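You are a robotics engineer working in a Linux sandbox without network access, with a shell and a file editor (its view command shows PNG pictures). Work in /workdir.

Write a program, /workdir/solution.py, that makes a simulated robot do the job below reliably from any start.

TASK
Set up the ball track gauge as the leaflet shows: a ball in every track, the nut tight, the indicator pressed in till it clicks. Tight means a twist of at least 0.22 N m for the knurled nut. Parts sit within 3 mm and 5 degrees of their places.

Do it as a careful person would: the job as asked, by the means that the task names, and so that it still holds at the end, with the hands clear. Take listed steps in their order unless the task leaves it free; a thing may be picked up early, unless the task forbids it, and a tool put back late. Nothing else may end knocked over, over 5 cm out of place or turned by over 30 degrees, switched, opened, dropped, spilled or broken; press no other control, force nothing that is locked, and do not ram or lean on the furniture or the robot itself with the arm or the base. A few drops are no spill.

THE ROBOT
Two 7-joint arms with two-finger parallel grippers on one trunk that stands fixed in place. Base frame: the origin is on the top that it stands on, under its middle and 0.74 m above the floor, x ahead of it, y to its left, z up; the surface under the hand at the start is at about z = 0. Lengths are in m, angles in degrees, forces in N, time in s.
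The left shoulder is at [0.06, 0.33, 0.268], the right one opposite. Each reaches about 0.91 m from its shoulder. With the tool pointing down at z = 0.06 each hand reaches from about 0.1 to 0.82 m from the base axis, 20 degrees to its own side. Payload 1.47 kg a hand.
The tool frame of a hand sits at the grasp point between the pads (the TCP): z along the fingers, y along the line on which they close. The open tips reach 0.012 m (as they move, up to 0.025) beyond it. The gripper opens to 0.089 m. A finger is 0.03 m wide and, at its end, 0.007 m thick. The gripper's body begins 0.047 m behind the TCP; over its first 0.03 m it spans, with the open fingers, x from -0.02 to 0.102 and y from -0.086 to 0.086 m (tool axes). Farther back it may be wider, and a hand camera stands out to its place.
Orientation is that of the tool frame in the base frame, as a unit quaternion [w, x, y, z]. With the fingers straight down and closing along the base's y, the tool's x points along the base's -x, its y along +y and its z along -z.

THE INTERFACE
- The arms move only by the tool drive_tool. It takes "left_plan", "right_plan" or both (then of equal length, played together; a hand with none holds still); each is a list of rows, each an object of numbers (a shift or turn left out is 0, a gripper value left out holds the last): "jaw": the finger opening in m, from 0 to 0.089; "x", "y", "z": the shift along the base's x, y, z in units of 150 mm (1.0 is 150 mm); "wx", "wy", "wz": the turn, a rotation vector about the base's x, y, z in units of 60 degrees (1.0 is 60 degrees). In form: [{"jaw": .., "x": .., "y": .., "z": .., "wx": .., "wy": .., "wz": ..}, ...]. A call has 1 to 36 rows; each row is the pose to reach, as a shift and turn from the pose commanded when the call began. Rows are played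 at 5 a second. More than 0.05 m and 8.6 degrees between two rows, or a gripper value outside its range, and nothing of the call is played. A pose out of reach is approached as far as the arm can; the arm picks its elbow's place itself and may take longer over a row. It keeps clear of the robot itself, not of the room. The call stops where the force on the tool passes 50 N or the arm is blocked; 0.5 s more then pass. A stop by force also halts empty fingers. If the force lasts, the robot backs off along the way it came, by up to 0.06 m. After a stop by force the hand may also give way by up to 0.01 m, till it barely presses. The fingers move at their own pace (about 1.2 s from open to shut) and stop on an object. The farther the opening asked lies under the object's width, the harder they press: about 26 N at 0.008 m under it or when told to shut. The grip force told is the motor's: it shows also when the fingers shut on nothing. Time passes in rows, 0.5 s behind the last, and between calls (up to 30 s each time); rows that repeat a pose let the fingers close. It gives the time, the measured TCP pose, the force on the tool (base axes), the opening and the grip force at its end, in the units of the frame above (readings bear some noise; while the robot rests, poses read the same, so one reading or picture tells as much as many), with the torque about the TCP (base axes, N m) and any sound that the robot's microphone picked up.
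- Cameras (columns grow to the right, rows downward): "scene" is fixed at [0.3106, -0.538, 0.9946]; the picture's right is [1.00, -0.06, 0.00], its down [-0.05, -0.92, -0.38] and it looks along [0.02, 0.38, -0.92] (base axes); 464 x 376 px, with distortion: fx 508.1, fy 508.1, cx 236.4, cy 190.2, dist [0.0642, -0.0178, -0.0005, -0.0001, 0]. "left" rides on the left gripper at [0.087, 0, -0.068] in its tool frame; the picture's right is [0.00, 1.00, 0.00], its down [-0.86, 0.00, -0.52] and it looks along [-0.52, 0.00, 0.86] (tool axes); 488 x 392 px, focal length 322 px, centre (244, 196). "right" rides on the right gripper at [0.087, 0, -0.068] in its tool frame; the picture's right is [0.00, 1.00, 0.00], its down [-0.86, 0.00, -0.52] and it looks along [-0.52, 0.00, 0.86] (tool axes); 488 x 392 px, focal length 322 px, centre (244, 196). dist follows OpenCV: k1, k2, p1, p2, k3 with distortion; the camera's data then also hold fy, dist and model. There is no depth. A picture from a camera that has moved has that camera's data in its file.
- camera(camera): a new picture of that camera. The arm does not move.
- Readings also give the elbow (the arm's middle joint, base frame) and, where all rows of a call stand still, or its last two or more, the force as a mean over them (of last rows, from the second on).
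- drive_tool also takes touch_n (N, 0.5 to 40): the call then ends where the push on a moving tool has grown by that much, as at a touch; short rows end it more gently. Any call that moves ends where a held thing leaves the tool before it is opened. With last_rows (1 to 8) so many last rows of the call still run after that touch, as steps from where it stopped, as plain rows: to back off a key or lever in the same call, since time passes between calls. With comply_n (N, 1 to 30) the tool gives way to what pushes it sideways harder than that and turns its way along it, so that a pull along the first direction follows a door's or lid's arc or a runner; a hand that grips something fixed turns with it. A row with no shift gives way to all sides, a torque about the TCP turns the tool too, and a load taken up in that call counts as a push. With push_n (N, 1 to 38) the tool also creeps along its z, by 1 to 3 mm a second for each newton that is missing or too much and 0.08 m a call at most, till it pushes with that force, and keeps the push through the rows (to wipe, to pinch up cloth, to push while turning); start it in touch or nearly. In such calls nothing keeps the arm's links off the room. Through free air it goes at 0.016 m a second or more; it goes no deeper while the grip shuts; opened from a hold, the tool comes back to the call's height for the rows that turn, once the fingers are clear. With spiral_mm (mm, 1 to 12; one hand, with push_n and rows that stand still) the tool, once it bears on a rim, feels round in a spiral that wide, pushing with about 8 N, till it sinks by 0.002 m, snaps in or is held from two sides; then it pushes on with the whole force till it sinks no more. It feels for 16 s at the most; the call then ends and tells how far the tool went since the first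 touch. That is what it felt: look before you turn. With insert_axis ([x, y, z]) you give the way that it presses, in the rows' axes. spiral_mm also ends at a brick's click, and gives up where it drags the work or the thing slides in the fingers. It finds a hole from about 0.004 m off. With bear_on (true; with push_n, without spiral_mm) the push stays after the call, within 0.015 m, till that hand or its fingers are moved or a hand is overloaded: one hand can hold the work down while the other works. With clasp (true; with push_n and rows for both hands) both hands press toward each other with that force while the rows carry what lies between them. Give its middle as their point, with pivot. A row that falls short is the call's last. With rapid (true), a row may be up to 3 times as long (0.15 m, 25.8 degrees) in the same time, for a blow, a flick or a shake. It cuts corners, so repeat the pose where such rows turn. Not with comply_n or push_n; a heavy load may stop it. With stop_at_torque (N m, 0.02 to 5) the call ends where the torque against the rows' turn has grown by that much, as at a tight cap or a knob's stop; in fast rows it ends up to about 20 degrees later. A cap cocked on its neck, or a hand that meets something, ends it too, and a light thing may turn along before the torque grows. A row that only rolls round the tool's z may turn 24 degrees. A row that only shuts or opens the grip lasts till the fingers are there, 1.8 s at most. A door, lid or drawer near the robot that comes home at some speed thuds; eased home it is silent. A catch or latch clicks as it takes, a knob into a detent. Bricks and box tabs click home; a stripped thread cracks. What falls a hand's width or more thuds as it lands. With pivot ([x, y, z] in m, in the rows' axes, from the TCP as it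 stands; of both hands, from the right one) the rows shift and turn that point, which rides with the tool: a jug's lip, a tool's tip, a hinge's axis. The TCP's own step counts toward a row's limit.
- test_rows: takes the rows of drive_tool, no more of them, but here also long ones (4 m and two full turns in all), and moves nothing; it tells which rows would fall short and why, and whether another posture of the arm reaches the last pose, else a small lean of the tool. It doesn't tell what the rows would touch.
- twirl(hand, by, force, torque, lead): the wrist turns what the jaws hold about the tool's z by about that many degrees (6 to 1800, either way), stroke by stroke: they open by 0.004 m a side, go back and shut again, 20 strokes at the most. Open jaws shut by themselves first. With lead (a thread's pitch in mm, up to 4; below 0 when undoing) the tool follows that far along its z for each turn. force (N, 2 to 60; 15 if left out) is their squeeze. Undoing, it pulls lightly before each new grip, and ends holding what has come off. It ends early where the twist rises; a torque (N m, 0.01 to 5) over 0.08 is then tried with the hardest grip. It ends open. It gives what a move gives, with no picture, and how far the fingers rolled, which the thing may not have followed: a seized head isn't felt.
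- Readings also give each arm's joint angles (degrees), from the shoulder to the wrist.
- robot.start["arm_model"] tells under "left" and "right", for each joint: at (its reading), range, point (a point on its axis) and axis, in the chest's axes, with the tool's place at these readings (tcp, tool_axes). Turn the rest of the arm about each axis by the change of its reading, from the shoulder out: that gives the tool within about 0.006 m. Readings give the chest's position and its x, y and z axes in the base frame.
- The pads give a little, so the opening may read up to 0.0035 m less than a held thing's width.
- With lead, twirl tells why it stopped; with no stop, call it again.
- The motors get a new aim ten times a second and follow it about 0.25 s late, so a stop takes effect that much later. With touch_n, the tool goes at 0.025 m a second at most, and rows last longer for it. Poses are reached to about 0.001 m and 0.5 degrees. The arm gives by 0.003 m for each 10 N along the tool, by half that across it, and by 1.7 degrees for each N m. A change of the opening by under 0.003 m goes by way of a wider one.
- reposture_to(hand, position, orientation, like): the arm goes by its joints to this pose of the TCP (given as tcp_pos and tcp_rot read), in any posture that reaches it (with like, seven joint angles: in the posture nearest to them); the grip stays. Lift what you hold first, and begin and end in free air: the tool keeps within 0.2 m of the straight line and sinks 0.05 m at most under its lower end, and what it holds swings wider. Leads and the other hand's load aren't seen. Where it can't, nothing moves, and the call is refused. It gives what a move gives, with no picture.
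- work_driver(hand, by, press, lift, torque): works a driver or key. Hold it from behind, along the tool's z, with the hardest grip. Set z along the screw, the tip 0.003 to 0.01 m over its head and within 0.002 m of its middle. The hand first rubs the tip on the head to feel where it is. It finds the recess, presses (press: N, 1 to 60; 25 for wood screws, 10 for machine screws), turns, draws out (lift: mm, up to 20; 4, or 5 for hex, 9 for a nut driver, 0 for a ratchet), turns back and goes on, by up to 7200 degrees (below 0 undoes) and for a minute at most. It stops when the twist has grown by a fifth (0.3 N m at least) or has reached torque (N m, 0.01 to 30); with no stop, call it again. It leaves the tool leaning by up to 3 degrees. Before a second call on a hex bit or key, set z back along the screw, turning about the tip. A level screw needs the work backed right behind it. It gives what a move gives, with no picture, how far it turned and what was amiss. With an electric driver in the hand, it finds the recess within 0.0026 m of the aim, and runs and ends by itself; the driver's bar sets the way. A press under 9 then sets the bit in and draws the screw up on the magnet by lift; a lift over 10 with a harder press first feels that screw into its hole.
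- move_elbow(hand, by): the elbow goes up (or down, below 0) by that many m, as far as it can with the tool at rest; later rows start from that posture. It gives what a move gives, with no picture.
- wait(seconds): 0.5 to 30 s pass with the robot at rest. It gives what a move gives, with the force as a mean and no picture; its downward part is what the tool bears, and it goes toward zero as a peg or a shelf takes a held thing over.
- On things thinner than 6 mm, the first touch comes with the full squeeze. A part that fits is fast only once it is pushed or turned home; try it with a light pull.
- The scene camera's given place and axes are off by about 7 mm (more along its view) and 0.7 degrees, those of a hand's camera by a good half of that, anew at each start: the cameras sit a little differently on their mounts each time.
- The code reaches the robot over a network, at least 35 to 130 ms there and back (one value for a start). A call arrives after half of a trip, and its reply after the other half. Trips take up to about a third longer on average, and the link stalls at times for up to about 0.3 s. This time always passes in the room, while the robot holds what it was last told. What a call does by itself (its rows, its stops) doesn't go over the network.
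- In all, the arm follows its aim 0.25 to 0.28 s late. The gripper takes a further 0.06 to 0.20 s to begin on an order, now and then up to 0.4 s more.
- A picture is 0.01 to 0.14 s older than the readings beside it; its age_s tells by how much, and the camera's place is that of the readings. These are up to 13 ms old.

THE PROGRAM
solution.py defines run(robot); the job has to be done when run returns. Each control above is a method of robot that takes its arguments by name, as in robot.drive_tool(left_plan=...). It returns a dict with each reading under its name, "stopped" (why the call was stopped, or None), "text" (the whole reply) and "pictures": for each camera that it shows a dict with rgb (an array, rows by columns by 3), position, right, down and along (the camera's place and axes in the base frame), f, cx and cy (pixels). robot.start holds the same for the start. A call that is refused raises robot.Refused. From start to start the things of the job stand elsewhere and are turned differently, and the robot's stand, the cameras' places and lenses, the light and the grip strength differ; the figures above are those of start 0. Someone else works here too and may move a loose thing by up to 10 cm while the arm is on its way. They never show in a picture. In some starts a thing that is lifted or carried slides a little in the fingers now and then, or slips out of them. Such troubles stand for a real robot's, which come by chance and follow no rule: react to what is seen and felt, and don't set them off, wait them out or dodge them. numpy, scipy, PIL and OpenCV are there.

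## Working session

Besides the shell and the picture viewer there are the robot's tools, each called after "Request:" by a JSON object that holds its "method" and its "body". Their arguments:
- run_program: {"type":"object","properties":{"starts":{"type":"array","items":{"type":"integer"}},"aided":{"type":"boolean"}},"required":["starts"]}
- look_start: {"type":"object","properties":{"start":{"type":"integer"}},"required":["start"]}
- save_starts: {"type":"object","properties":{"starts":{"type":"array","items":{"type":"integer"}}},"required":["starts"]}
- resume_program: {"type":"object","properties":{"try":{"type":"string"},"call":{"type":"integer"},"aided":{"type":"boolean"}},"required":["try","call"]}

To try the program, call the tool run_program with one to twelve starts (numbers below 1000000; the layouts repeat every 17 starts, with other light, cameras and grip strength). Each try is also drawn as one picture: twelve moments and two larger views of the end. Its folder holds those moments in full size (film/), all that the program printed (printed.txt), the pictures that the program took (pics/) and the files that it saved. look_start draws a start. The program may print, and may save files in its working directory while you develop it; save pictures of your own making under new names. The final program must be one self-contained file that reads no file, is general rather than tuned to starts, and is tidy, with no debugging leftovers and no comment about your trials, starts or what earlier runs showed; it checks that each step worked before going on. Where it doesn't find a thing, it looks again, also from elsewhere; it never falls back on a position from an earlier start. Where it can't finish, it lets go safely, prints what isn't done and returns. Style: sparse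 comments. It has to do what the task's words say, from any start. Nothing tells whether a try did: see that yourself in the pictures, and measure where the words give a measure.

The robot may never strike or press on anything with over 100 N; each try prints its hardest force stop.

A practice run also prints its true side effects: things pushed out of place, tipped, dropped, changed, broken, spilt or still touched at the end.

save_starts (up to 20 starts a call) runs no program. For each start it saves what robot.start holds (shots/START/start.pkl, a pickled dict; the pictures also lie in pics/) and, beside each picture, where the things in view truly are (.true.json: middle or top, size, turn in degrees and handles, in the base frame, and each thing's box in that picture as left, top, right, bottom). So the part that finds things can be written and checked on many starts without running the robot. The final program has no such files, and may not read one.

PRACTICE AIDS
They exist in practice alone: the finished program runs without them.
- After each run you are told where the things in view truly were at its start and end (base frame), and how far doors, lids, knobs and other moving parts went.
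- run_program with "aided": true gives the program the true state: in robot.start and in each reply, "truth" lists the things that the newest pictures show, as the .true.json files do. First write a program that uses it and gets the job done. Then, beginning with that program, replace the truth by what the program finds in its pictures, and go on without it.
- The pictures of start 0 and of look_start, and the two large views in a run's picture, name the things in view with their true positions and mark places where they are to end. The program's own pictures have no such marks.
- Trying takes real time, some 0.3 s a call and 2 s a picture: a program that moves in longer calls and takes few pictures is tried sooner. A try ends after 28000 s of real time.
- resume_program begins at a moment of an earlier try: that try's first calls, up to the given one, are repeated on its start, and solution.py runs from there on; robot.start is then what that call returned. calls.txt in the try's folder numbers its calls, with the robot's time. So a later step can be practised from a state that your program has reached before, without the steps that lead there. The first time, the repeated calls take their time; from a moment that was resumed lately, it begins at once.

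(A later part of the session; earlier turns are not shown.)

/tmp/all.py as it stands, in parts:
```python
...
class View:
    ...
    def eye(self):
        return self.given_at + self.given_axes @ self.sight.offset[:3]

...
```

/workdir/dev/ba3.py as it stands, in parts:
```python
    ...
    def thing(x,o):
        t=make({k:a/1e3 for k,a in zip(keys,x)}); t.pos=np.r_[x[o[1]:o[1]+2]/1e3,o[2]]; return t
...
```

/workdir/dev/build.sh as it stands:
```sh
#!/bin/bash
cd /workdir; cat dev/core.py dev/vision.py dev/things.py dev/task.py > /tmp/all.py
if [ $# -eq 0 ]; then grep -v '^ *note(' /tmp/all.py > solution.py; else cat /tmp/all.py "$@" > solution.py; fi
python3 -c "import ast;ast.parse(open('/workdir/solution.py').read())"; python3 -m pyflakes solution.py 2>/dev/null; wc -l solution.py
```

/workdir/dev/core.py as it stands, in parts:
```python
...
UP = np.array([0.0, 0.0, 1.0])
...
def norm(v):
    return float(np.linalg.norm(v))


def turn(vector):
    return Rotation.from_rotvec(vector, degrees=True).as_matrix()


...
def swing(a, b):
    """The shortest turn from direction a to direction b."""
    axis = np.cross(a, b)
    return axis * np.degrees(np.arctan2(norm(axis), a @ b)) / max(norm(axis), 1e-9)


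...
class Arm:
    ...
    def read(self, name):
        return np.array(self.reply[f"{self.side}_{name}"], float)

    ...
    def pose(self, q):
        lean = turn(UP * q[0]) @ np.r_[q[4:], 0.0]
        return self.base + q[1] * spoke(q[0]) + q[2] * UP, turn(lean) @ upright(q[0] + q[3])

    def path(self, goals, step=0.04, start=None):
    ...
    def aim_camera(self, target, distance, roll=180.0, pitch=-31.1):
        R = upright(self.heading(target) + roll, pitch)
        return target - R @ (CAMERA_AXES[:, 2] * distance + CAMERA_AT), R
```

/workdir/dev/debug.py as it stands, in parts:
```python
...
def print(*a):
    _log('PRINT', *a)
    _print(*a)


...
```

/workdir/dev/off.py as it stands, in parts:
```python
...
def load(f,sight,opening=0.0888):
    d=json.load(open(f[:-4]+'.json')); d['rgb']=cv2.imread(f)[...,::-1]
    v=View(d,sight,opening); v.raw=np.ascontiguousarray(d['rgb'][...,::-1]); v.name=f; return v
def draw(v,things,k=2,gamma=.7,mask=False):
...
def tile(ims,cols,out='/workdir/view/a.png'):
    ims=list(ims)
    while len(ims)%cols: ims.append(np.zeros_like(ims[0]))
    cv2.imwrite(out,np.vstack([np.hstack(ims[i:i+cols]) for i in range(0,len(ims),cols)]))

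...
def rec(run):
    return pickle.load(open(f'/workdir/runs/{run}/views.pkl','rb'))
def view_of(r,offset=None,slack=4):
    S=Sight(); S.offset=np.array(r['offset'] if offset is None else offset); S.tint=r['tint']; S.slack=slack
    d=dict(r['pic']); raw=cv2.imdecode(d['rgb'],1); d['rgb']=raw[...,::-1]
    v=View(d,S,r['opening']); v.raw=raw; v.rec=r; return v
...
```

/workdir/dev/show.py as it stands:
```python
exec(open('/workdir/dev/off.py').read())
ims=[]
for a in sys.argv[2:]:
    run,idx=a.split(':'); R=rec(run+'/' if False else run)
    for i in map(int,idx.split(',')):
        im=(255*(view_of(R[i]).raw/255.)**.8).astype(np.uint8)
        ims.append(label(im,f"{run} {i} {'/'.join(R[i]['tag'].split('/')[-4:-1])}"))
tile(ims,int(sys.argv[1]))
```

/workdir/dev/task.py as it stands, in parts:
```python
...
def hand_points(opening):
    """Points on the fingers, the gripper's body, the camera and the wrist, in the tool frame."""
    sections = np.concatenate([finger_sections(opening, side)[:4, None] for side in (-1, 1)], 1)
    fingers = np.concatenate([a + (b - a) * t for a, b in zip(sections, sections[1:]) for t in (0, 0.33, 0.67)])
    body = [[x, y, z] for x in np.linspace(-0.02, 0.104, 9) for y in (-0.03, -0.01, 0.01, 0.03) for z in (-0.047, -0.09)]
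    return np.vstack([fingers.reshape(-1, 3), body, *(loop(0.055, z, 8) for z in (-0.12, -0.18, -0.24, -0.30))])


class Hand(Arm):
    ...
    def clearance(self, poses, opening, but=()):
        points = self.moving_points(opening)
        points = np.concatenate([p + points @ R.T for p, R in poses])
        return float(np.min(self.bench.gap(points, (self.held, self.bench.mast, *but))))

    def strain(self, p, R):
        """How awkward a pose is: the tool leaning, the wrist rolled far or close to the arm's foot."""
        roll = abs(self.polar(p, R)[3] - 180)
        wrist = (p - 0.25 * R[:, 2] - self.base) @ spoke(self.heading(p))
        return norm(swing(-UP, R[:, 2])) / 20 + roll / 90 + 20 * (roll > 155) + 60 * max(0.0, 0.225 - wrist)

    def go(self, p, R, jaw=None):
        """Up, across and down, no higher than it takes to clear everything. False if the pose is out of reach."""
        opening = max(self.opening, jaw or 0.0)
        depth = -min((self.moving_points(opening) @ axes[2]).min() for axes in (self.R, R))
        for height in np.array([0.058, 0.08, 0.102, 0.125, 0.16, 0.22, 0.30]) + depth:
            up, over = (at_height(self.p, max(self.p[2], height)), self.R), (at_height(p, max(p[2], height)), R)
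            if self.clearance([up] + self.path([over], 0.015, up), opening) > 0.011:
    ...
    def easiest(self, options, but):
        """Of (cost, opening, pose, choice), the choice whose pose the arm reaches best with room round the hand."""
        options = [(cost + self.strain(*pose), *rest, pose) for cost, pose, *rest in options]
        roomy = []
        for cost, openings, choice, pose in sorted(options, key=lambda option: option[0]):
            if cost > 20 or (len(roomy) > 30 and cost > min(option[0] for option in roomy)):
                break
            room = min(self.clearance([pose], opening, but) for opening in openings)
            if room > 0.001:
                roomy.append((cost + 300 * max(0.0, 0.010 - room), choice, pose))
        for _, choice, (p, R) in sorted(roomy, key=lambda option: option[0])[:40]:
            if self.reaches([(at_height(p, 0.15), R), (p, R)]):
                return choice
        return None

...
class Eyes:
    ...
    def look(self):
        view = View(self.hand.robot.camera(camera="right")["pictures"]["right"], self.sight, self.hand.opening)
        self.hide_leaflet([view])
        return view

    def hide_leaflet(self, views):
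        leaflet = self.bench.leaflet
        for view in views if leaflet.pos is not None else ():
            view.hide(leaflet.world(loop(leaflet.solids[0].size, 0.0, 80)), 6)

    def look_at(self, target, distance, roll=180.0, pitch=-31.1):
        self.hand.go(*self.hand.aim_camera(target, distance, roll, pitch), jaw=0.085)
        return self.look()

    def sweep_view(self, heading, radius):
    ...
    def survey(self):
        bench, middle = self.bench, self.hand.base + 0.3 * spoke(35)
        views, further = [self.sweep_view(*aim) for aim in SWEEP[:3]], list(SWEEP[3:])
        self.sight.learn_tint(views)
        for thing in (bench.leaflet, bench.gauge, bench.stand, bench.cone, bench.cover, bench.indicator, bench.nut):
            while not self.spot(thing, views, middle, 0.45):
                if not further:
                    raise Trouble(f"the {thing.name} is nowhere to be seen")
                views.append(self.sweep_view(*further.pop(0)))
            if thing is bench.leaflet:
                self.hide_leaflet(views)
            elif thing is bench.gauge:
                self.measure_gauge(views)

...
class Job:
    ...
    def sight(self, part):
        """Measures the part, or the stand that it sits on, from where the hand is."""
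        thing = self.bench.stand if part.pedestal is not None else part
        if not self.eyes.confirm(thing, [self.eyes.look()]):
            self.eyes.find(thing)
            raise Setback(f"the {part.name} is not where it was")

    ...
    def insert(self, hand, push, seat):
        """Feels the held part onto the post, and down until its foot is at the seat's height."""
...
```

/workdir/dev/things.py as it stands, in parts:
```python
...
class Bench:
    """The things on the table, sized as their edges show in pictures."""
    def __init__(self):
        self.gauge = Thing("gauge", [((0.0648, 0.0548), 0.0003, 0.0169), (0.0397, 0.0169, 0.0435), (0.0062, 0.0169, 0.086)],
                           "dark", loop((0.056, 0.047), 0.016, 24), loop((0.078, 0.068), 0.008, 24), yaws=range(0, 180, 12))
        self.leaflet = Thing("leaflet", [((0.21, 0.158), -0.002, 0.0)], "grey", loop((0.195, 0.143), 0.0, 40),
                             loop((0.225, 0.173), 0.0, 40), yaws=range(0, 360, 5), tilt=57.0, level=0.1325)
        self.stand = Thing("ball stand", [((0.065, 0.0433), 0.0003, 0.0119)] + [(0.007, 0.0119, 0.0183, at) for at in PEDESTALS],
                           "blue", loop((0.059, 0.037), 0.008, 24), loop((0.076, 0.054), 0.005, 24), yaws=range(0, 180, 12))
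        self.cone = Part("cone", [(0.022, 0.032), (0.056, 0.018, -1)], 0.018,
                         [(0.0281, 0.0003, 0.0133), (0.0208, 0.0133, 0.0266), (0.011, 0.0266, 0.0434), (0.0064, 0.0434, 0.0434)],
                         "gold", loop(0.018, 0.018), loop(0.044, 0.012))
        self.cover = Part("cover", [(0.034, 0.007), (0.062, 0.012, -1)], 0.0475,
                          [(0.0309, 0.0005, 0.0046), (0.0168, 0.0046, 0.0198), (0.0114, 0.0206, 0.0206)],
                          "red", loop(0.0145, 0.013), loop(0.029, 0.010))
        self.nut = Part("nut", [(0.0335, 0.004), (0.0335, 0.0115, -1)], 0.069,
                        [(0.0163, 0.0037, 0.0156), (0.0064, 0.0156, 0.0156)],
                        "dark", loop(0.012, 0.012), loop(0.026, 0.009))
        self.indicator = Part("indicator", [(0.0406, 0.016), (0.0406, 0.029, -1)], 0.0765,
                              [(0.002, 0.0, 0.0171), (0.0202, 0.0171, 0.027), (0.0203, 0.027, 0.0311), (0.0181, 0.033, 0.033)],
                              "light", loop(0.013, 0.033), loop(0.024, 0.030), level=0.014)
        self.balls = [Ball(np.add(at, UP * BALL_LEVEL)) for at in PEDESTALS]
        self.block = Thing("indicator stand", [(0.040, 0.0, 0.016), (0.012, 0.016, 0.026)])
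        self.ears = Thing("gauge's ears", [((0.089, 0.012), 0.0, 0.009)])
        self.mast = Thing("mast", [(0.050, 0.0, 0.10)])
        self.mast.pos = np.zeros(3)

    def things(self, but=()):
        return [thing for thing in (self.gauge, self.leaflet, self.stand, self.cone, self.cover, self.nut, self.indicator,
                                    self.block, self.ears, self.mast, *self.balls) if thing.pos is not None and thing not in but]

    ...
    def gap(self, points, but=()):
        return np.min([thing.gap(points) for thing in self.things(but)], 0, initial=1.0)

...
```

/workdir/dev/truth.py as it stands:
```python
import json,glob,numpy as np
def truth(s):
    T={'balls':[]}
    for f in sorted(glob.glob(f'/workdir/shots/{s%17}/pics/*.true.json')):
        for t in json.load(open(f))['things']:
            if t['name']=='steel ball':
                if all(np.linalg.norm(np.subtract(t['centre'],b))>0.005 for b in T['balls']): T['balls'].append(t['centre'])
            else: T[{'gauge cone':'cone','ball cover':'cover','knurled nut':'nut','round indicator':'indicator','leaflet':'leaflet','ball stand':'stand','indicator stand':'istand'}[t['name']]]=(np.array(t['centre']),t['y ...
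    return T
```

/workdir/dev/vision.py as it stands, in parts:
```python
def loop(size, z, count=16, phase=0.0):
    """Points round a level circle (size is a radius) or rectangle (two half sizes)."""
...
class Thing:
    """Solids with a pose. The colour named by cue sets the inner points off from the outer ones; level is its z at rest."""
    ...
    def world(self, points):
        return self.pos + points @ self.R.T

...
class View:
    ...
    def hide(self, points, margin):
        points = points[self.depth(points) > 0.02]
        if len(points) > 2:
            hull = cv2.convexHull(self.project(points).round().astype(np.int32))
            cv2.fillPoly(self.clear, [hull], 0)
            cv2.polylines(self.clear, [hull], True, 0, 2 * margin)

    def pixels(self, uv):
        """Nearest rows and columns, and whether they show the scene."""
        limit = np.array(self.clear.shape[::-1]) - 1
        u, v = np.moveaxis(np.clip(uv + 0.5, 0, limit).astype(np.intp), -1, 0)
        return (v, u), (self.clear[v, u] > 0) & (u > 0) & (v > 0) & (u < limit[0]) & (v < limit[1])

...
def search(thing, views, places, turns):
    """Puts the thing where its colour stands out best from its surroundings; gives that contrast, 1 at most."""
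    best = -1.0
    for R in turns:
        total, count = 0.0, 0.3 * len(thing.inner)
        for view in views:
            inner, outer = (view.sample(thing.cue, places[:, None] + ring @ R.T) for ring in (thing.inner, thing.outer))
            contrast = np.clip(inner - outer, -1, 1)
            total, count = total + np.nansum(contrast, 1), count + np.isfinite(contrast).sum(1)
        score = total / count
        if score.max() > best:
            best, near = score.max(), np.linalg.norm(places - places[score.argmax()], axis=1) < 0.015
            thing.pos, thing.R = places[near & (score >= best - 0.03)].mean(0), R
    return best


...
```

```bash
cd /workdir && for s in 17 27 23; do echo "== $s"; grep -n -i "nut" runs/021_start$s/log.txt | cut -c1-200 | head -24; done
```

```text
== 17
14:  48.6 c15 v5 spot nut [ 79.9 -39.1   0. ] 0.72
15:  48.6 c15 v5 confirm nut [ 76.2 -40.6   0. ] 0.61 0.88
27:  88.9 c40 v12 grasp nut 1 [ 86.82   0.29   0.   210.    -0.     0.  ] [ 57.4 -15.7  -1.7 147.   -0.5  48.9 -63.9]
28:  91.9 c42 v13 confirm nut [ 62.6 -27.1   0. ] 0.05 0.00
29:  94.3 c44 v14 spot nut [ 84.7 -35.8   0. ] err[ 7.7  4.2 -0.2] 0.73
30:  94.3 c44 v14 confirm nut [ 77.  -40.9   0. ] err[-0.  -0.9 -0.2] 0.51 0.67
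31:  94.3 c44 v14 PRINT the nut is not where it was; trying again
36:  94.3 c49 v14 grasp nut 1 [ 86.66   0.29   0.   210.    -0.     0.  ] [ 66.4 -35.1  17.6 145.1  12.6  59.3 -10.7]
37:  97.5 c51 v15 confirm nut [ 64.7 -25.9   0. ] 0.04 0.00
38:  99.9 c53 v16 spot nut [ 84.5 -36.9   0. ] err[ 7.5  3.1 -0.2] 0.75
39:  99.9 c53 v16 confirm nut [ 76.9 -40.5   0. ] err[-0.1 -0.5 -0.2] 0.56 0.70
40:  99.9 c53 v16 PRINT the nut is not where it was; trying again
45:  99.9 c58 v16 grasp nut 1 [ 86.68   0.29   0.   210.    -0.     0.  ] [ 67.3 -35.2  16.6 145.4  12.   59.1 -10.3]
46: 103.0 c60 v17 confirm nut [ 71.9 -30.5   0. ] 0.04 0.00
47: 105.4 c62 v18 spot nut [ 84.5 -36.6   0. ] err[ 7.5  3.4 -0.2] 0.75
48: 105.4 c62 v18 confirm nut [ 77.  -40.3   0. ] err[ 0.  -0.3 -0.2] 0.54 0.68
49: 105.4 c62 v18 PRINT the nut is not where it was; trying again
54: 105.4 c67 v18 grasp nut 1 [ 86.65   0.29   0.   210.    -0.     0.  ] [ 66.2 -35.5  17.5 145.6  12.7  59.  -10.8]
55: 108.6 c69 v19 confirm nut [ 63.  -27.3   0. ] 0.04 0.00
56: 110.9 c71 v20 spot nut [ 84.6 -36.4   0. ] err[ 7.6  3.6 -0.2] 0.74
57: 110.9 c71 v20 confirm nut [ 76.6 -40.6   0. ] err[-0.4 -0.6 -0.2] 0.53 0.67
58: 110.9 c71 v20 PRINT the nut is not where it was; trying again
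63: 110.9 c76 v20 grasp nut 1 [ 86.74   0.29   0.   210.    -0.     0.  ] [ 66.5 -34.9  17.6 145.4  12.5  58.8 -10.6]
64: 114.2 c78 v21 confirm nut [ 65.5 -26.5   0. ] 0.04 0.00
== 27
14:  49.6 c15 v5 spot nut [ 89.  -43.3   0. ] err[ 2.   0.7 -0.2] 0.76
15:  49.6 c15 v5 confirm nut [ 85.9 -43.2   0. ] err[-1.1  0.8 -0.2] 0.64 0.90
27:  97.0 c40 v12 grasp nut 1 [ 84.85   0.29   0.   210.    -0.     0.  ] [ 76.2 -11.6 -10.2 143.1  -3.   48.5 -62. ]
28: 100.3 c42 v13 confirm nut [ 88.3 -44.6   0. ] err[ 1.3 -0.6 -0.2] 0.10 0.08
29: 102.8 c44 v14 spot nut [ 91.1 -41.1   0. ] err[ 4.1  2.9 -0.2] 0.77
30: 102.8 c44 v14 confirm nut [ 86.5 -43.    0. ] err[-0.5  1.  -0.2] 0.74 0.84
31: 102.8 c44 v14 PRINT the nut is not where it was; trying again
36: 102.8 c49 v14 grasp nut 1 [ 84.75   0.29   0.   210.    -0.     0.  ] [ 75.3 -34.3   8.2 145.7   6.   58.7  -5.2]
37: 106.4 c51 v15 confirm nut [ 91.2 -40.3   0. ] err[ 4.2  3.7 -0.2] 0.10 0.07
38: 108.9 c53 v16 spot nut [ 91.2 -40.5   0. ] err[ 4.2  3.5 -0.2] 0.77
39: 108.9 c53 v16 confirm nut [ 86.2 -42.9   0. ] err[-0.8  1.1 -0.2] 0.76 0.86
40: 108.9 c53 v16 PRINT the nut is not where it was; trying again
45: 108.9 c58 v16 grasp nut 1 [ 84.81   0.29   0.   210.    -0.     0.  ] [ 74.8 -34.3   8.5 145.9   6.1  58.   -5.3]
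46: 112.5 c60 v17 confirm nut [ 92.7 -46.2   0. ] err[ 5.7 -2.2 -0.2] 0.11 0.08
47: 115.0 c62 v18 spot nut [ 90.8 -40.4   0. ] err[ 3.8  3.6 -0.2] 0.77
48: 115.0 c62 v18 confirm nut [ 86.3 -43.3   0. ] err[-0.7  0.7 -0.2] 0.74 0.87
49: 115.0 c62 v18 PRINT the nut is not where it was; trying again
54: 115.0 c67 v18 grasp nut 1 [ 84.77   0.29   0.   210.    -0.     0.  ] [ 74.4 -34.    8.9 145.7   6.3  58.2  -5.6]
55: 118.6 c69 v19 confirm nut [ 92.1 -42.9   0. ] err[ 5.1  1.1 -0.2] 0.11 0.08
56: 121.2 c71 v20 spot nut [ 90.3 -41.2   0. ] err[ 3.3  2.8 -0.2] 0.77
57: 121.2 c71 v20 confirm nut [ 86.1 -43.2   0. ] err[-0.9  0.8 -0.2] 0.75 0.93
58: 121.2 c71 v20 PRINT the nut is not where it was; trying again
63: 121.2 c76 v20 grasp nut 1 [ 84.82   0.29   0.   210.    -0.     0.  ] [ 75.4 -34.1   8.1 145.8   5.6  58.3  -5. ]
64: 124.8 c78 v21 confirm nut [ 93.7 -43.1   0. ] err[ 6.7  0.9 -0.2] 0.11 0.08
== 23
14:  50.7 c15 v5 spot nut [221.1 110.1   0. ] err[ 0.1 -2.9 -0.2] 0.87
15:  50.7 c15 v5 confirm nut [220.1 113.1   0. ] err[-0.9  0.1 -0.2] 0.78 0.91
24: 104.2 c38 v12 grasp nut 1 [ 70.14   0.47   0.   180.    -0.     0.  ] [-85.7 -24.2 153.6 101.3  12.3  57.6 -74.3]
25: 107.7 c40 v13 confirm nut [218.8 114.9   0. ] err[-0.2  0.9 -0.2] 0.72 0.78
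26: 111.5 c42 v14 confirm nut [207.2 124.9   0. ] err[ -3.8 -39.1  -0.2] 0.08 0.04
27: 114.3 c44 v15 spot nut [211.4 165.    0. ] err[ 0.4  1.  -0.2] 0.77
28: 114.3 c44 v15 confirm nut [210.6 164.9   0. ] err[-0.4  0.9 -0.2] 0.77 0.81
29: 114.3 c44 v15 PRINT the nut is not where it was; trying again
31: 115.4 c46 v15 grasp nut 1 [ 73.08   0.52   0.   135.     0.     0.  ] [-60.   -4.2 129.2 112.    4.1  55.3  -2.8]
32: 118.7 c48 v16 confirm nut [211.  164.7   0. ] err[-0.   0.7 -0.2] 0.67 0.76
33: 123.2 c51 v17 confirm nut [211.1 164.6   0. ] err[ 0.1  0.6 -0.2] 0.58 0.74
35: 125.7 c54 v18 hold nut [211.1 165.4   0.3] err[0.1 1.4 0.1] 0.79 [ 0.26 -0.05 -0.36] [0.  0.7 0. ]
36: 135.4 c60 v19 PRINT nut tilt 0 from [ 0.28 -0.14] lies [ 0.28 -0.13  0.03] gauge [0.01 0.05 0.03] v 20
```

View /workdir/start0/pics/000_scene.png

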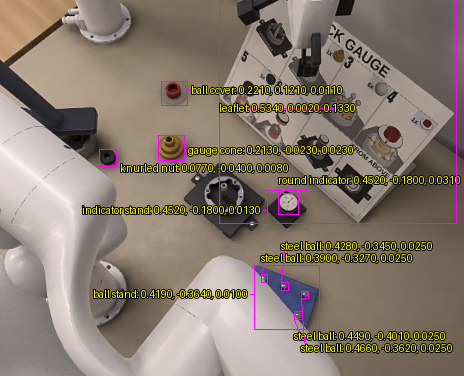

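```bash
cd /workdir && python3 dev/show.py 3 021_start17:13,14,15 021_start27:13,14,15; sed -n 26,36p runs/021_start17/log.txt | cut -c1-260
```

```text
  88.9 c39 v12    test_rows   would fall short: row 13, 14, 15 (row 13: the arm would meet the robot's body; short by 0.014 m and 0.0 degre
  88.9 c40 v12 grasp nut 1 [ 86.82   0.29   0.   210.    -0.     0.  ] [ 57.4 -15.7  -1.7 147.   -0.5  48.9 -63.9]
  91.9 c42 v13 confirm nut [ 62.6 -27.1   0. ] 0.05 0.00
  94.3 c44 v14 spot nut [ 84.7 -35.8   0. ] err[ 7.7  4.2 -0.2] 0.73
  94.3 c44 v14 confirm nut [ 77.  -40.9   0. ] err[-0.  -0.9 -0.2] 0.51 0.67
  94.3 c44 v14 PRINT the nut is not where it was; trying again
  94.3 c45 v14    test_rows   would fall short: row 6, 7 (row 6: the arm would meet the robot's body; short by 0.011 m and 0.0 degrees; no 
  94.3 c46 v14    test_rows   would fall short: row 7, 8 (row 7: the arm would meet the robot's body; short by 0.006 m and 0.0 degrees; no 
  94.3 c47 v14    test_rows   would fall short: row 6, 7, 8 (row 6: the arm would meet the robot's body; short by 0.022 m and 0.0 degrees; 
  94.3 c48 v14    test_rows   would fall short: row 8, 9, 10 (row 8: the arm would meet the robot's body; short by 0.013 m and 0.0 degrees;
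  94.3 c49 v14 grasp nut 1 [ 86.66   0.29   0.   210.    -0.     0.  ] [ 66.4 -35.1  17.6 145.1  12.6  59.3 -10.7]
```

View /workdir/view/a.png

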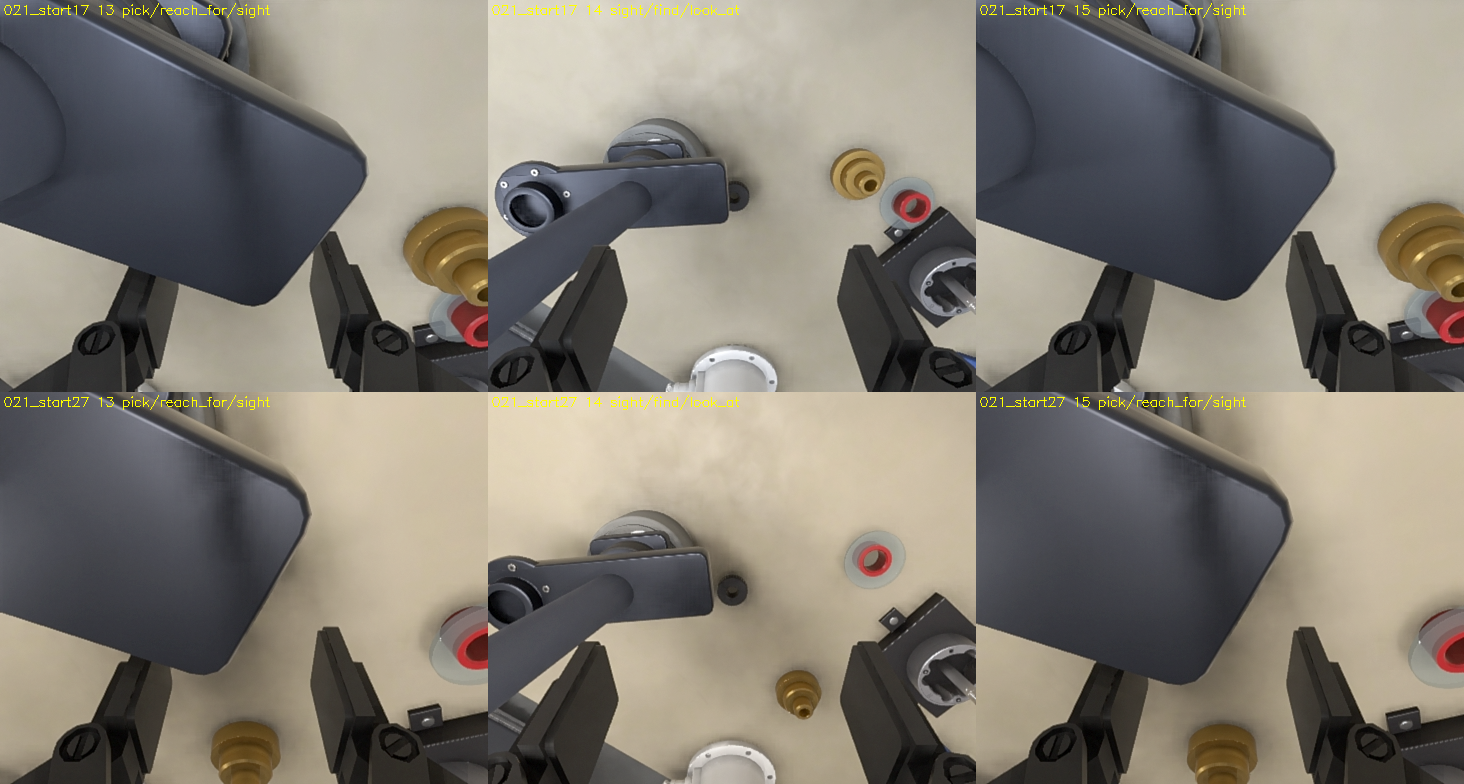

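```bash
cd /workdir && cat > /tmp/t.py <<'E'
exec(open('/workdir/dev/off.py').read())
def ray(v,uv):
    d=np.r_[(np.array(uv)-v.centre)/v.f,1.0]
    d=v.given_axes@(turn(v.sight.offset[3:])@d); return v.eye,d/norm(d)
def tri(rs):
    A=sum(np.eye(3)-np.outer(d,d) for e,d in rs); b=sum((np.eye(3)-np.outer(d,d))@e for e,d in rs)
    p=np.linalg.solve(A,b); return p*1e3,[round(norm(np.cross(p-e,d))*1e3,1) for e,d in rs]
R=rec('021_start17'); a,b=view_of(R[13]),view_of(R[14])
print(a.eye,b.eye,a.tool_p)
print(tri([ray(a,(371,160)),ray(b,(727-488,160))]))
print(tri([ray(a,(257,312)),ray(b,(729-488,221))]))
R=rec('021_start27'); a,b=view_of(R[13]),view_of(R[14])
print(a.eye,b.eye,a.tool_p)
print(tri([ray(a,(314,505-392)),ray(b,(711-488,548-392))]))
print(tri([ray(a,(212,681-392)),ray(b,(714-488,610-392))]))
E
python3 /tmp/t.py; grep -n "nut" runs/016_start0/log.txt | cut -c1-200 | head; python3 - <<'E'
import sys; sys.path.insert(0,'/workdir/dev')
from truth import truth
import numpy as np
np.set_printoptions(precision=3,suppress=True)
for s in range(17):
    T=truth(s); print(s,{k:(v[0][:2]) for k,v in T.items() if k in('cone','cover','nut','indicator','stand')}, T['leaflet'] if 'leaflet' in T else None)
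E
```

```text
[0.03 0.04 0.17] [0.08 0.09 0.35] [ 0.07 -0.04  0.09]
(array([74.63, 24.09, 97.7 ]), [0.4, 0.4])
(array([ 72.04, -27.24, 104.55]), [1.5, 1.5])
[0.05 0.04 0.17] [0.1  0.09 0.34] [ 0.09 -0.04  0.09]
(array([76.31, 24.79, 92.1 ]), [1.2, 1.2])
(array([ 72.81, -22.09, 107.34]), [1.9, 1.9])
13:  16.2 c8 v2 spot nut [ 89.  -40.2   0. ] err[12.  -0.2 -0.2] 0.64
14:  16.2 c8 v2 confirm nut [ 82.9 -39.9   0. ] err[ 5.9  0.1 -0.2] 0.55 0.75 0.56
76: 280.8 c153 v47 confirm nut [ 77.7 -40.9   0. ] err[ 0.7 -0.9 -0.2] 0.66 0.82 0.50
77: 284.9 c155 v48 confirm nut [ 77.7 -41.    0. ] err[ 0.7 -1.  -0.2] 0.62 0.79 0.07
78: 290.0 c157 v49 spot nut [ 86.2 -36.    0. ] err[ 9.2  4.  -0.2] 0.72
79: 290.0 c157 v49 confirm nut [ 77.9 -40.9   0. ] err[ 0.9 -0.9 -0.2] 0.50 0.61 0.41
80: 290.0 c157 v49 PRINT the nut is not where it was; trying again
81: 295.4 c160 v50 confirm nut [ 77.5 -41.4   0. ] err[ 0.5 -1.4 -0.2] 0.68 0.83 0.54
82: 299.4 c162 v51 confirm nut [ 77.4 -40.8   0. ] err[ 0.4 -0.8 -0.2] 0.59 0.81 0.11
83: 304.6 c164 v52 spot nut [ 86.6 -36.8   0. ] err[ 9.6  3.2 -0.2] 0.70
0 {'cone': array([ 0.213, -0.023]), 'cover': array([0.221, 0.121]), 'nut': array([ 0.077, -0.04 ]), 'indicator': array([ 0.452, -0.18 ]), 'stand': array([ 0.419, -0.364])} (array([0.534, 0.002, 0.133]), -50.0)
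1 {'cone': array([ 0.116, -0.079]), 'cover': array([0.126, 0.086]), 'nut': array([ 0.072, -0.169]), 'indicator': array([ 0.487, -0.278]), 'stand': array([ 0.355, -0.37 ])} (array([0.551, 0.015, 0.133]), -38.0)
2 {'cone': array([ 0.162, -0.099]), 'cover': array([0.261, 0.023]), 'nut': array([ 0.09, -0.04]), 'indicator': array([ 0.356, -0.386])} (array([ 0.542, -0.097,  0.133]), -96.0)
3 {'cone': array([ 0.174, -0.175]), 'cover': array([0.173, 0.087]), 'nut': array([ 0.01 , -0.112]), 'indicator': array([ 0.423, -0.249]), 'stand': array([ 0.338, -0.379])} (array([0.55 , 0.023, 0.133]), -49.0)
4 {'cover': array([0.174, 0.083]), 'nut': array([ 0.153, -0.082]), 'indicator': array([ 0.433, -0.22 ]), 'stand': array([ 0.384, -0.345])} (array([ 0.571, -0.011,  0.133]), -47.0)
5 {'cover': array([0.361, 0.095]), 'indicator': array([ 0.315, -0.291]), 'stand': array([ 0.206, -0.43 ])} (array([ 0.544, -0.08 ,  0.133]), -86.0)
6 {'cover': array([0.383, 0.098]), 'nut': array([0.221, 0.113]), 'indicator': array([ 0.367, -0.317]), 'stand': array([ 0.247, -0.437])} (array([ 0.529, -0.18 ,  0.133]), -86.0)
7 {'cone': array([ 0.148, -0.192]), 'cover': array([0.159, 0.075]), 'nut': array([ 0.195, -0.082]), 'indicator': array([ 0.493, -0.152]), 'stand': array([ 0.314, -0.285])} (array([0.579, 0.009, 0.133]), -47.0)
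8 {'cone': array([ 0.222, -0.049]), 'cover': array([0.416, 0.076]), 'nut': array([0.157, 0.067]), 'indicator': array([ 0.355, -0.36 ])} (array([ 0.539, -0.223,  0.133]), -95.0)
9 {'cone': array([ 0.17 , -0.141]), 'cover': array([0.251, 0.012]), 'nut': array([0.149, 0.074]), 'indicator': array([ 0.364, -0.313])} (array([ 0.535, -0.132,  0.133]), -88.0)
10 {'cone': array([ 0.157, -0.188]), 'cover': array([0.29 , 0.014]), 'nut': array([ 0.087, -0.044]), 'indicator': array([ 0.507, -0.195]), 'stand': array([ 0.348, -0.356])} (array([0.558, 0.   , 0.133]), -50.0)
11 {'cone': array([ 0.173, -0.19 ]), 'cover': array([0.114, 0.021]), 'indicator': array([ 0.508, -0.221]), 'stand': array([ 0.322, -0.34 ])} (array([ 0.578, -0.03 ,  0.133]), -43.0)
12 {'cone': array([ 0.16 , -0.115]), 'cover': array([0.185, 0.102]), 'nut': array([ 0.234, -0.051]), 'indicator': array([ 0.509, -0.306]), 'stand': array([ 0.308, -0.352])} (array([0.56 , 0.013, 0.133]), -50.0)
13 {'cone': array([ 0.215, -0.045]), 'cover': array([0.181, 0.081]), 'nut': array([0.095, 0.064]), 'indicator': array([ 0.408, -0.384])} (array([ 0.52 , -0.115,  0.133]), -88.0)
14 {'cone': array([ 0.146, -0.08 ]), 'cover': array([0.374, 0.11 ]), 'nut': array([ 0.33 , -0.031]), 'indicator': array([ 0.371, -0.335]), 'stand': array([ 0.249, -0.442])} (array([ 0.528, -0.152,  0.133]), -90.0)
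15 {'cone': array([ 0.135, -0.13 ]), 'cover': array([0.321, 0.092]), 'nut': array([0.228, 0.02 ]), 'indicator': array([ 0.37 , -0.321]), 'stand': array([ 0.235, -0.372])} (array([ 0.55 , -0.104,  0.133]), -96.0)
16 {'cone': array([ 0.124, -0.128]), 'cover': array([0.159, 0.219]), 'nut': array([0.14 , 0.086]), 'indicator': array([ 0.412, -0.163]), 'stand': array([ 0.22 , -0.219])} (array([0.534, 0.017, 0.133]), -44.0)
```

```bash
cd /workdir && python3 dev/show.py 3 021_start17:0,1,2,3,4,5
```

```text
(no output)
```

View /workdir/view/a.png

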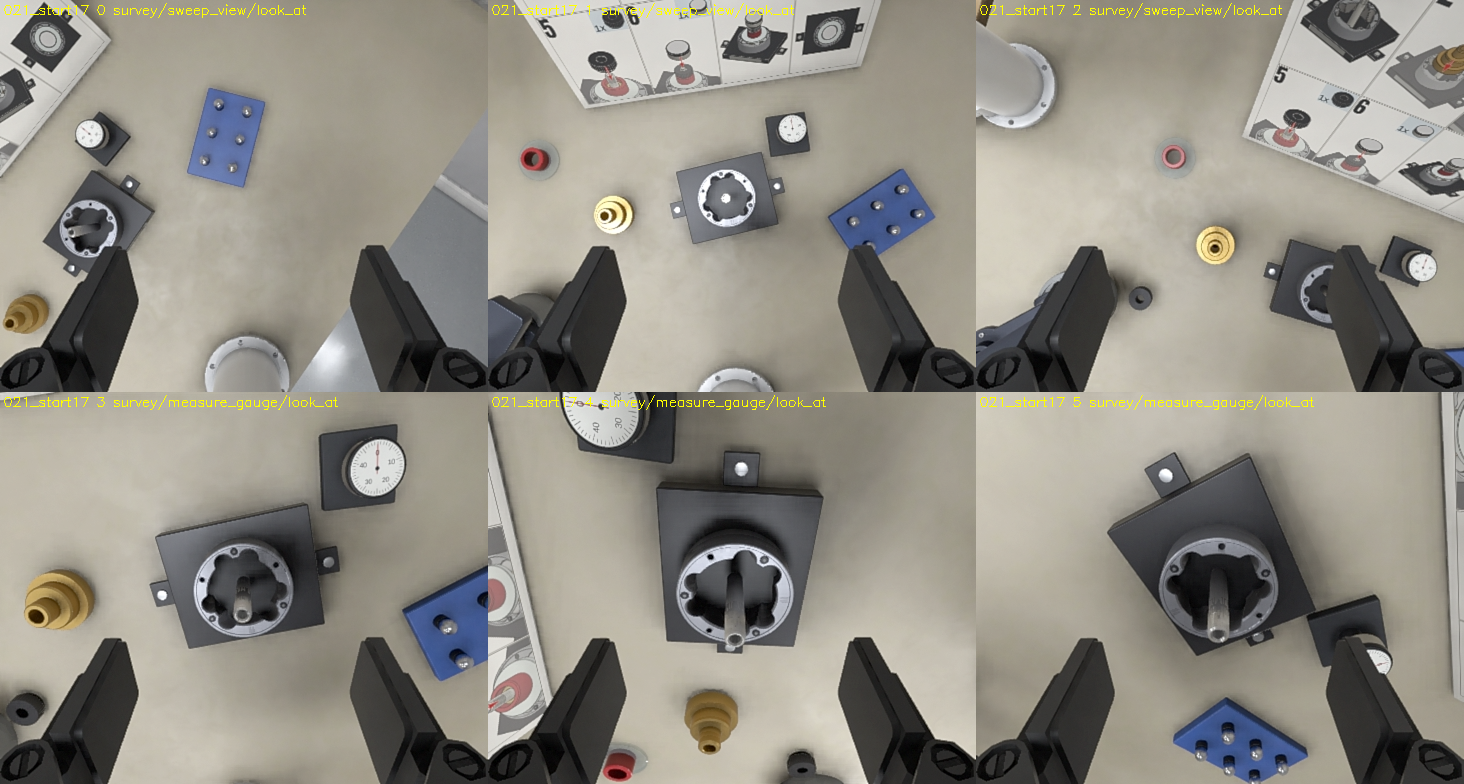

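```bash
cd /workdir && cat > /tmp/t.py <<'E'
exec(open('/workdir/dev/off.py').read())
R=rec('016_start0')
for i in (47,48):
    v=view_of(R[i]); print(v.tool_p*1e3, v.tool_R.round(2), v.eye*1e3)
E
python3 /tmp/t.py; sed -n 74,80p runs/016_start0/log.txt | cut -c1-250; python3 dev/show.py 2 016_start0:47,48; python3 - <<'E'
import pickle
s=pickle.load(open('/workdir/shots/0/start.pkl','rb'))
print(s.keys()); print(s['text'][:1500]); print({k:v for k,v in s['arm_model']['right'].items()})
E
```

```text
[ 82.93 -39.31  89.77] [[ 1.   -0.08  0.  ]
 [-0.08 -1.    0.  ]
 [ 0.   -0.   -1.  ]] [173.2  -44.78 161.29]
[ 77.72 -42.03  28.09] [[ 1.   -0.08  0.  ]
 [-0.08 -1.    0.  ]
 [ 0.   -0.   -1.  ]] [168.   -47.48  99.59]
 273.1 c147 v45 inserted cover [ 322.9 -154.3   47.1] err[ -0.1   0.6 -55.6] [-0.23  0.04 -0.4 ] 
 275.9 c150 v46 on post cover [ 323.9 -155.2   48. ] err[ 0.9 -1.2  0.3] 0.73 [ 0.75 -0.89  0.47]
 280.8 c153 v47 confirm nut [ 77.7 -40.9   0. ] err[ 0.7 -0.9 -0.2] 0.66 0.82 0.50
 284.9 c155 v48 confirm nut [ 77.7 -41.    0. ] err[ 0.7 -1.  -0.2] 0.62 0.79 0.07
 290.0 c157 v49 spot nut [ 86.2 -36.    0. ] err[ 9.2  4.  -0.2] 0.72
 290.0 c157 v49 confirm nut [ 77.9 -40.9   0. ] err[ 0.9 -0.9 -0.2] 0.50 0.61 0.41
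 290.0 c157 v49 PRINT the nut is not where it was; trying again
dict_keys(['stopped', 'text', 'clock', 'left_tcp_pos', 'left_tcp_rot', 'left_wrist_force', 'left_moment', 'left_gripper_width', 'left_grip_force', 'left_joint angles', 'left_elbow', 'right_tcp_pos', 'right_tcp_rot', 'right_wrist_force', 'right_moment', 'right_gripper_width', 'right_grip_force', 'right_joint angles', 'right_elbow', 'chest position', 'chest axes', 'pictures', 'arm_model'])
clock: 0.0
left_tcp_pos: [0.4623, -0.0209, 0.3329]
left_tcp_rot: [0.0, 0.0, 1.0, 0.0]
left_wrist_force: [-1.1, -0.8, 0.0]
left_moment: [-0.02, 0.03, 0.04]
left_gripper_width: 0.0887
left_grip_force: 0.1
left_joint angles: [33.8, 11.3, 8.4, 85.9, -1.7, 82.9, -137.8]
left_elbow: [0.1449, 0.2616, 0.5444]
right_tcp_pos: [0.3604, -0.537, 0.3271]
right_tcp_rot: [0.0, 0.0, 1.0, 0.0]
right_wrist_force: [0.0, -0.3, -0.5]
right_moment: [0.0, -0.01, 0.01]
right_gripper_width: 0.0888
right_grip_force: 0.0
right_joint angles: [-54.4, -23.3, 16.0, 122.5, 6.4, 80.1, 139.2]
right_elbow: [0.0313, -0.2653, 0.5581]
chest position: [0.0001, 0.0002, 0.268]
chest axes: [[1.0, 0.0002, 0.0], [-0.0002, 1.0, 0.0], [0.0, 0.0, 1.0]]
{'at': [-54.42, -23.31, 16.0, 122.5, 6.36, 80.07, 139.22], 'range': [[-175.0, 175.0], [-116.0, 118.0], [-175.0, 175.0], [-3.0, 181.0], [-175.0, 175.0], [-95.0, 178.0], [-175.0, 175.0]], 'point': [[0.06, -0.33, 0.0], [0.06, -0.33, 0.0], [-0.0075, -0.2357, 0.2691], [0.0313, -0.265, 0.2891], [0.3024, -0.4875, 0.3058], [0.3024, -0.4875, 0.3058], [0.36, -0.5371, 0.2088]], 'axis': [[0.0, 0.0, 1.0], [0.8133, 0.5818, 0.0], [-0.2302, 0.3218, 0.9184], [0.6345, 0.7652, -0.1091], [0.746, -0.6432, -0.1726], [0.653, 0.7573, 0.0001], [0.0, 0.0001, -1.0]], 'slides': [False, False, False, False, False, False, False], 'tcp': [0.36, -0.5371,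 0.059], 'tool_axes': [[-1.0, -0.0002, 0.0], [-0.0002, 1.0, 0.0001], [0.0, 0.0001, -1.0]]}
```

View /workdir/view/a.png

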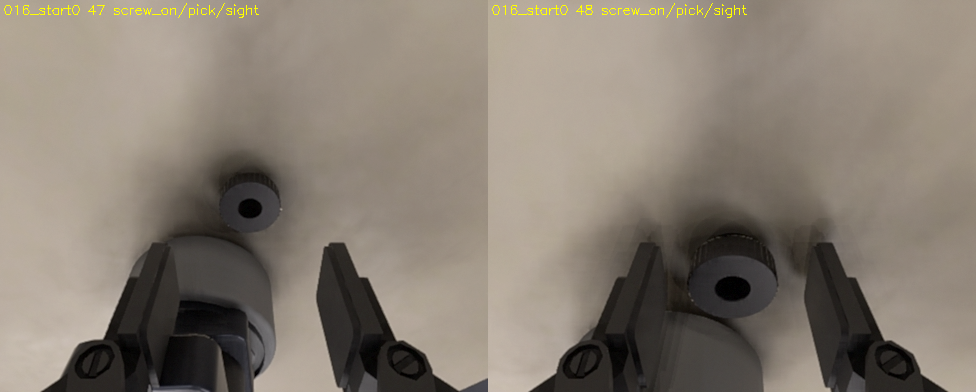

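```bash
cd /workdir && python3 - <<'E'
import re
p='dev/things.py'; s=open(p).read()
s=s.replace('''self.mast = Thing("mast", [(0.050, 0.0, 0.10)])''','''self.mast = Thing("mast", [(0.050, 0.0, 0.09), ((0.082, 0.028), 0.09, 0.11, (-0.005, 0, 0)), (0.016, 0.11, 0.6, (0.02, 0, 0))])''')
open(p,'w').write(s)
p='dev/task.py'; s=open(p).read()
s=s.replace('''        return norm(swing(-UP, R[:, 2])) / 20 + roll / 90 + 20 * (roll > 155) + 60 * max(0.0, 0.225 - wrist)
''','''        return norm(swing(-UP, R[:, 2])) / 20 + roll / 90 + 20 * (roll > 155) + 60 * max(0.0, 0.225 - wrist)

    def crowding(self, pose, openings, but):
        """The cost of being near things and the mast; infinite in touch."""
        room = min(self.clearance([pose], opening, but) for opening in openings)
        mast = self.bench.mast.gap(pose[0] + hand_points(max(openings)) @ pose[1].T)
        return 300 * max(0.0, 0.010 - room) + 3 * np.maximum(0.005 - mast, 0).sum() if room > 0.001 else np.inf
''')
s=s.replace('''            room = min(self.clearance([pose], opening, but) for opening in openings)
            if room > 0.001:
                roomy.append((cost + 300 * max(0.0, 0.010 - room), choice, pose))
''','''            cost += self.crowding(pose, openings, but)
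            if cost < 20:
                roomy.append((cost, choice, pose))
''')
s=s.replace('''        self.hide_leaflet([view])
        return view

    def hide_leaflet(self, views):
        leaflet = self.bench.leaflet
        for view in views if leaflet.pos is not None else ():
            view.hide(leaflet.world(loop(leaflet.solids[0].size, 0.0, 80)), 6)

    def look_at(self, target, distance, roll=180.0, pitch=-31.1):
        self.hand.go(*self.hand.aim_camera(target, distance, roll, pitch), jaw=0.085)
        return self.look()
''','''        view.hide_solids(self.bench.mast, self.bench.mast.solids[1:])
        view.hide_solids(self.bench.leaflet, self.bench.leaflet.solids)
        return view

    def look_at(self, target, distance, roll=180.0, pitch=-31.1):
        """Takes a picture of the target from as near as there is room for the hand."""
        poses = [self.hand.aim_camera(target, distance + back, roll, pitch) for back in np.arange(0.0, 0.3, 0.03)]
        self.hand.go(*next((pose for pose in poses if self.hand.clearance([pose], 0.085) > 0.02), poses[-1]), jaw=0.085)
        return self.look()
''')
s=s.replace('''                self.hide_leaflet(views)
''','''                for view in views:
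                    view.hide_solids(thing, thing.solids)
''')
open(p,'w').write(s)
p='dev/vision.py'; s=open(p).read()
s=s.replace('''    def pixels(self, uv):''','''    def hide_solids(self, thing, solids):
        for solid in solids if thing.pos is not None else ():
            rims = [loop(solid.size, z, 80) for z in np.linspace(solid.low, solid.high, 12)]
            self.hide(thing.world(np.concatenate(rims) + solid.at), 6)

    def pixels(self, uv):''')
open(p,'w').write(s)
E
cat > /tmp/t.py <<'E'
exec(open('/workdir/dev/off.py').read())
B=Bench(); ims=[]
for run,i in (('021_start17',14),('021_start27',14),('021_start17',2),('021_start27',13)):
    v=view_of(rec(run)[i]); v.hide_solids(B.mast,B.mast.solids[1:]); ims.append(draw(v,[B.mast],1,mask=True))
tile(ims,2)
E
python3 /tmp/t.py; dev/build.sh dev/debug.py
```

```text
1127 solution.py
```

View /workdir/view/a.png

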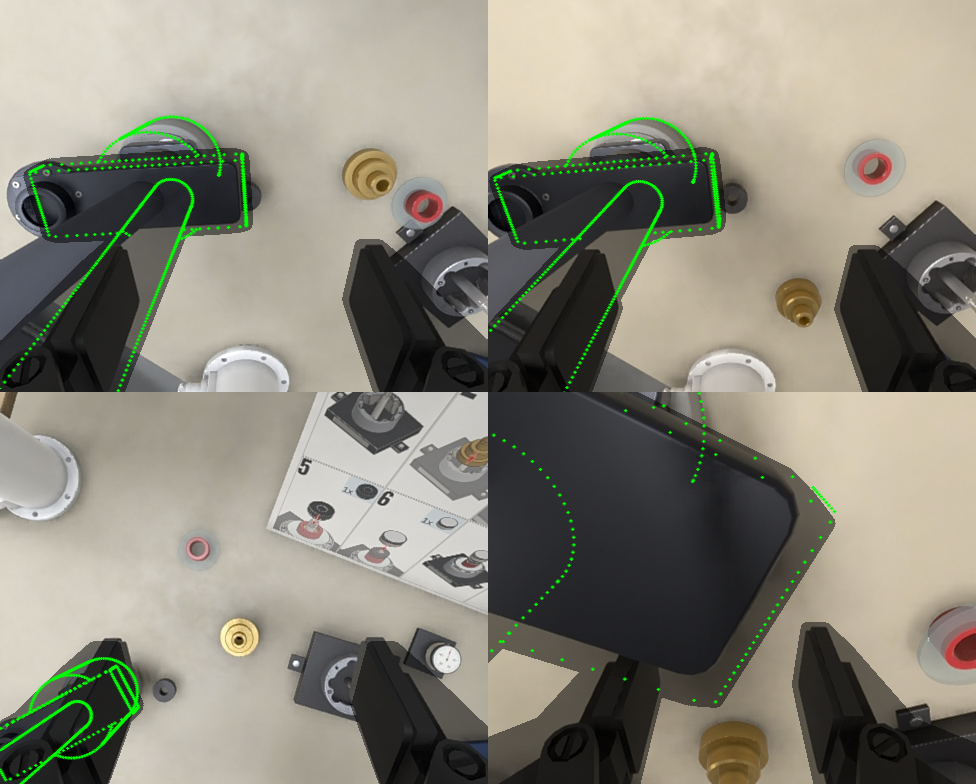

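```bash
cd /workdir && python3 - <<'E'
p='dev/things.py'; s=open(p).read()
s=s.replace('''((0.082, 0.028), 0.09, 0.11, (-0.005, 0, 0)), (0.016, 0.11, 0.6, (0.02, 0, 0))])''','''((0.09, 0.027), 0.09, 0.107, (-0.015, 0.0, 0.0))])''')
open(p,'w').write(s)
p='dev/vision.py'; s=open(p).read()
s=s.replace('''    def hide_solids(self, thing, solids):
        for solid in solids if thing.pos is not None else ():
            rims = [loop(solid.size, z, 80) for z in np.linspace(solid.low, solid.high, 12)]
            self.hide(thing.world(np.concatenate(rims) + solid.at), 6)
''','''    def hide_behind(self, thing):
        """Masks out a thing's topmost solid."""
        if thing.pos is not None:
            solid = thing.solids[-1]
            self.hide(thing.world(np.vstack([loop(solid.size, z, 80) for z in (solid.low, solid.high)]) + solid.at), 5)
''')
open(p,'w').write(s)
p='dev/task.py'; s=open(p).read()
s=s.replace('''        view.hide_solids(self.bench.mast, self.bench.mast.solids[1:])
        view.hide_solids(self.bench.leaflet, self.bench.leaflet.solids)
''','''        view.hide_behind(self.bench.mast)
        view.hide_behind(self.bench.leaflet)
''').replace("view.hide_solids(thing, thing.solids)","view.hide_behind(thing)")
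open(p,'w').write(s)
E
dev/build.sh dev/debug.py
```

```text
1128 solution.py
```

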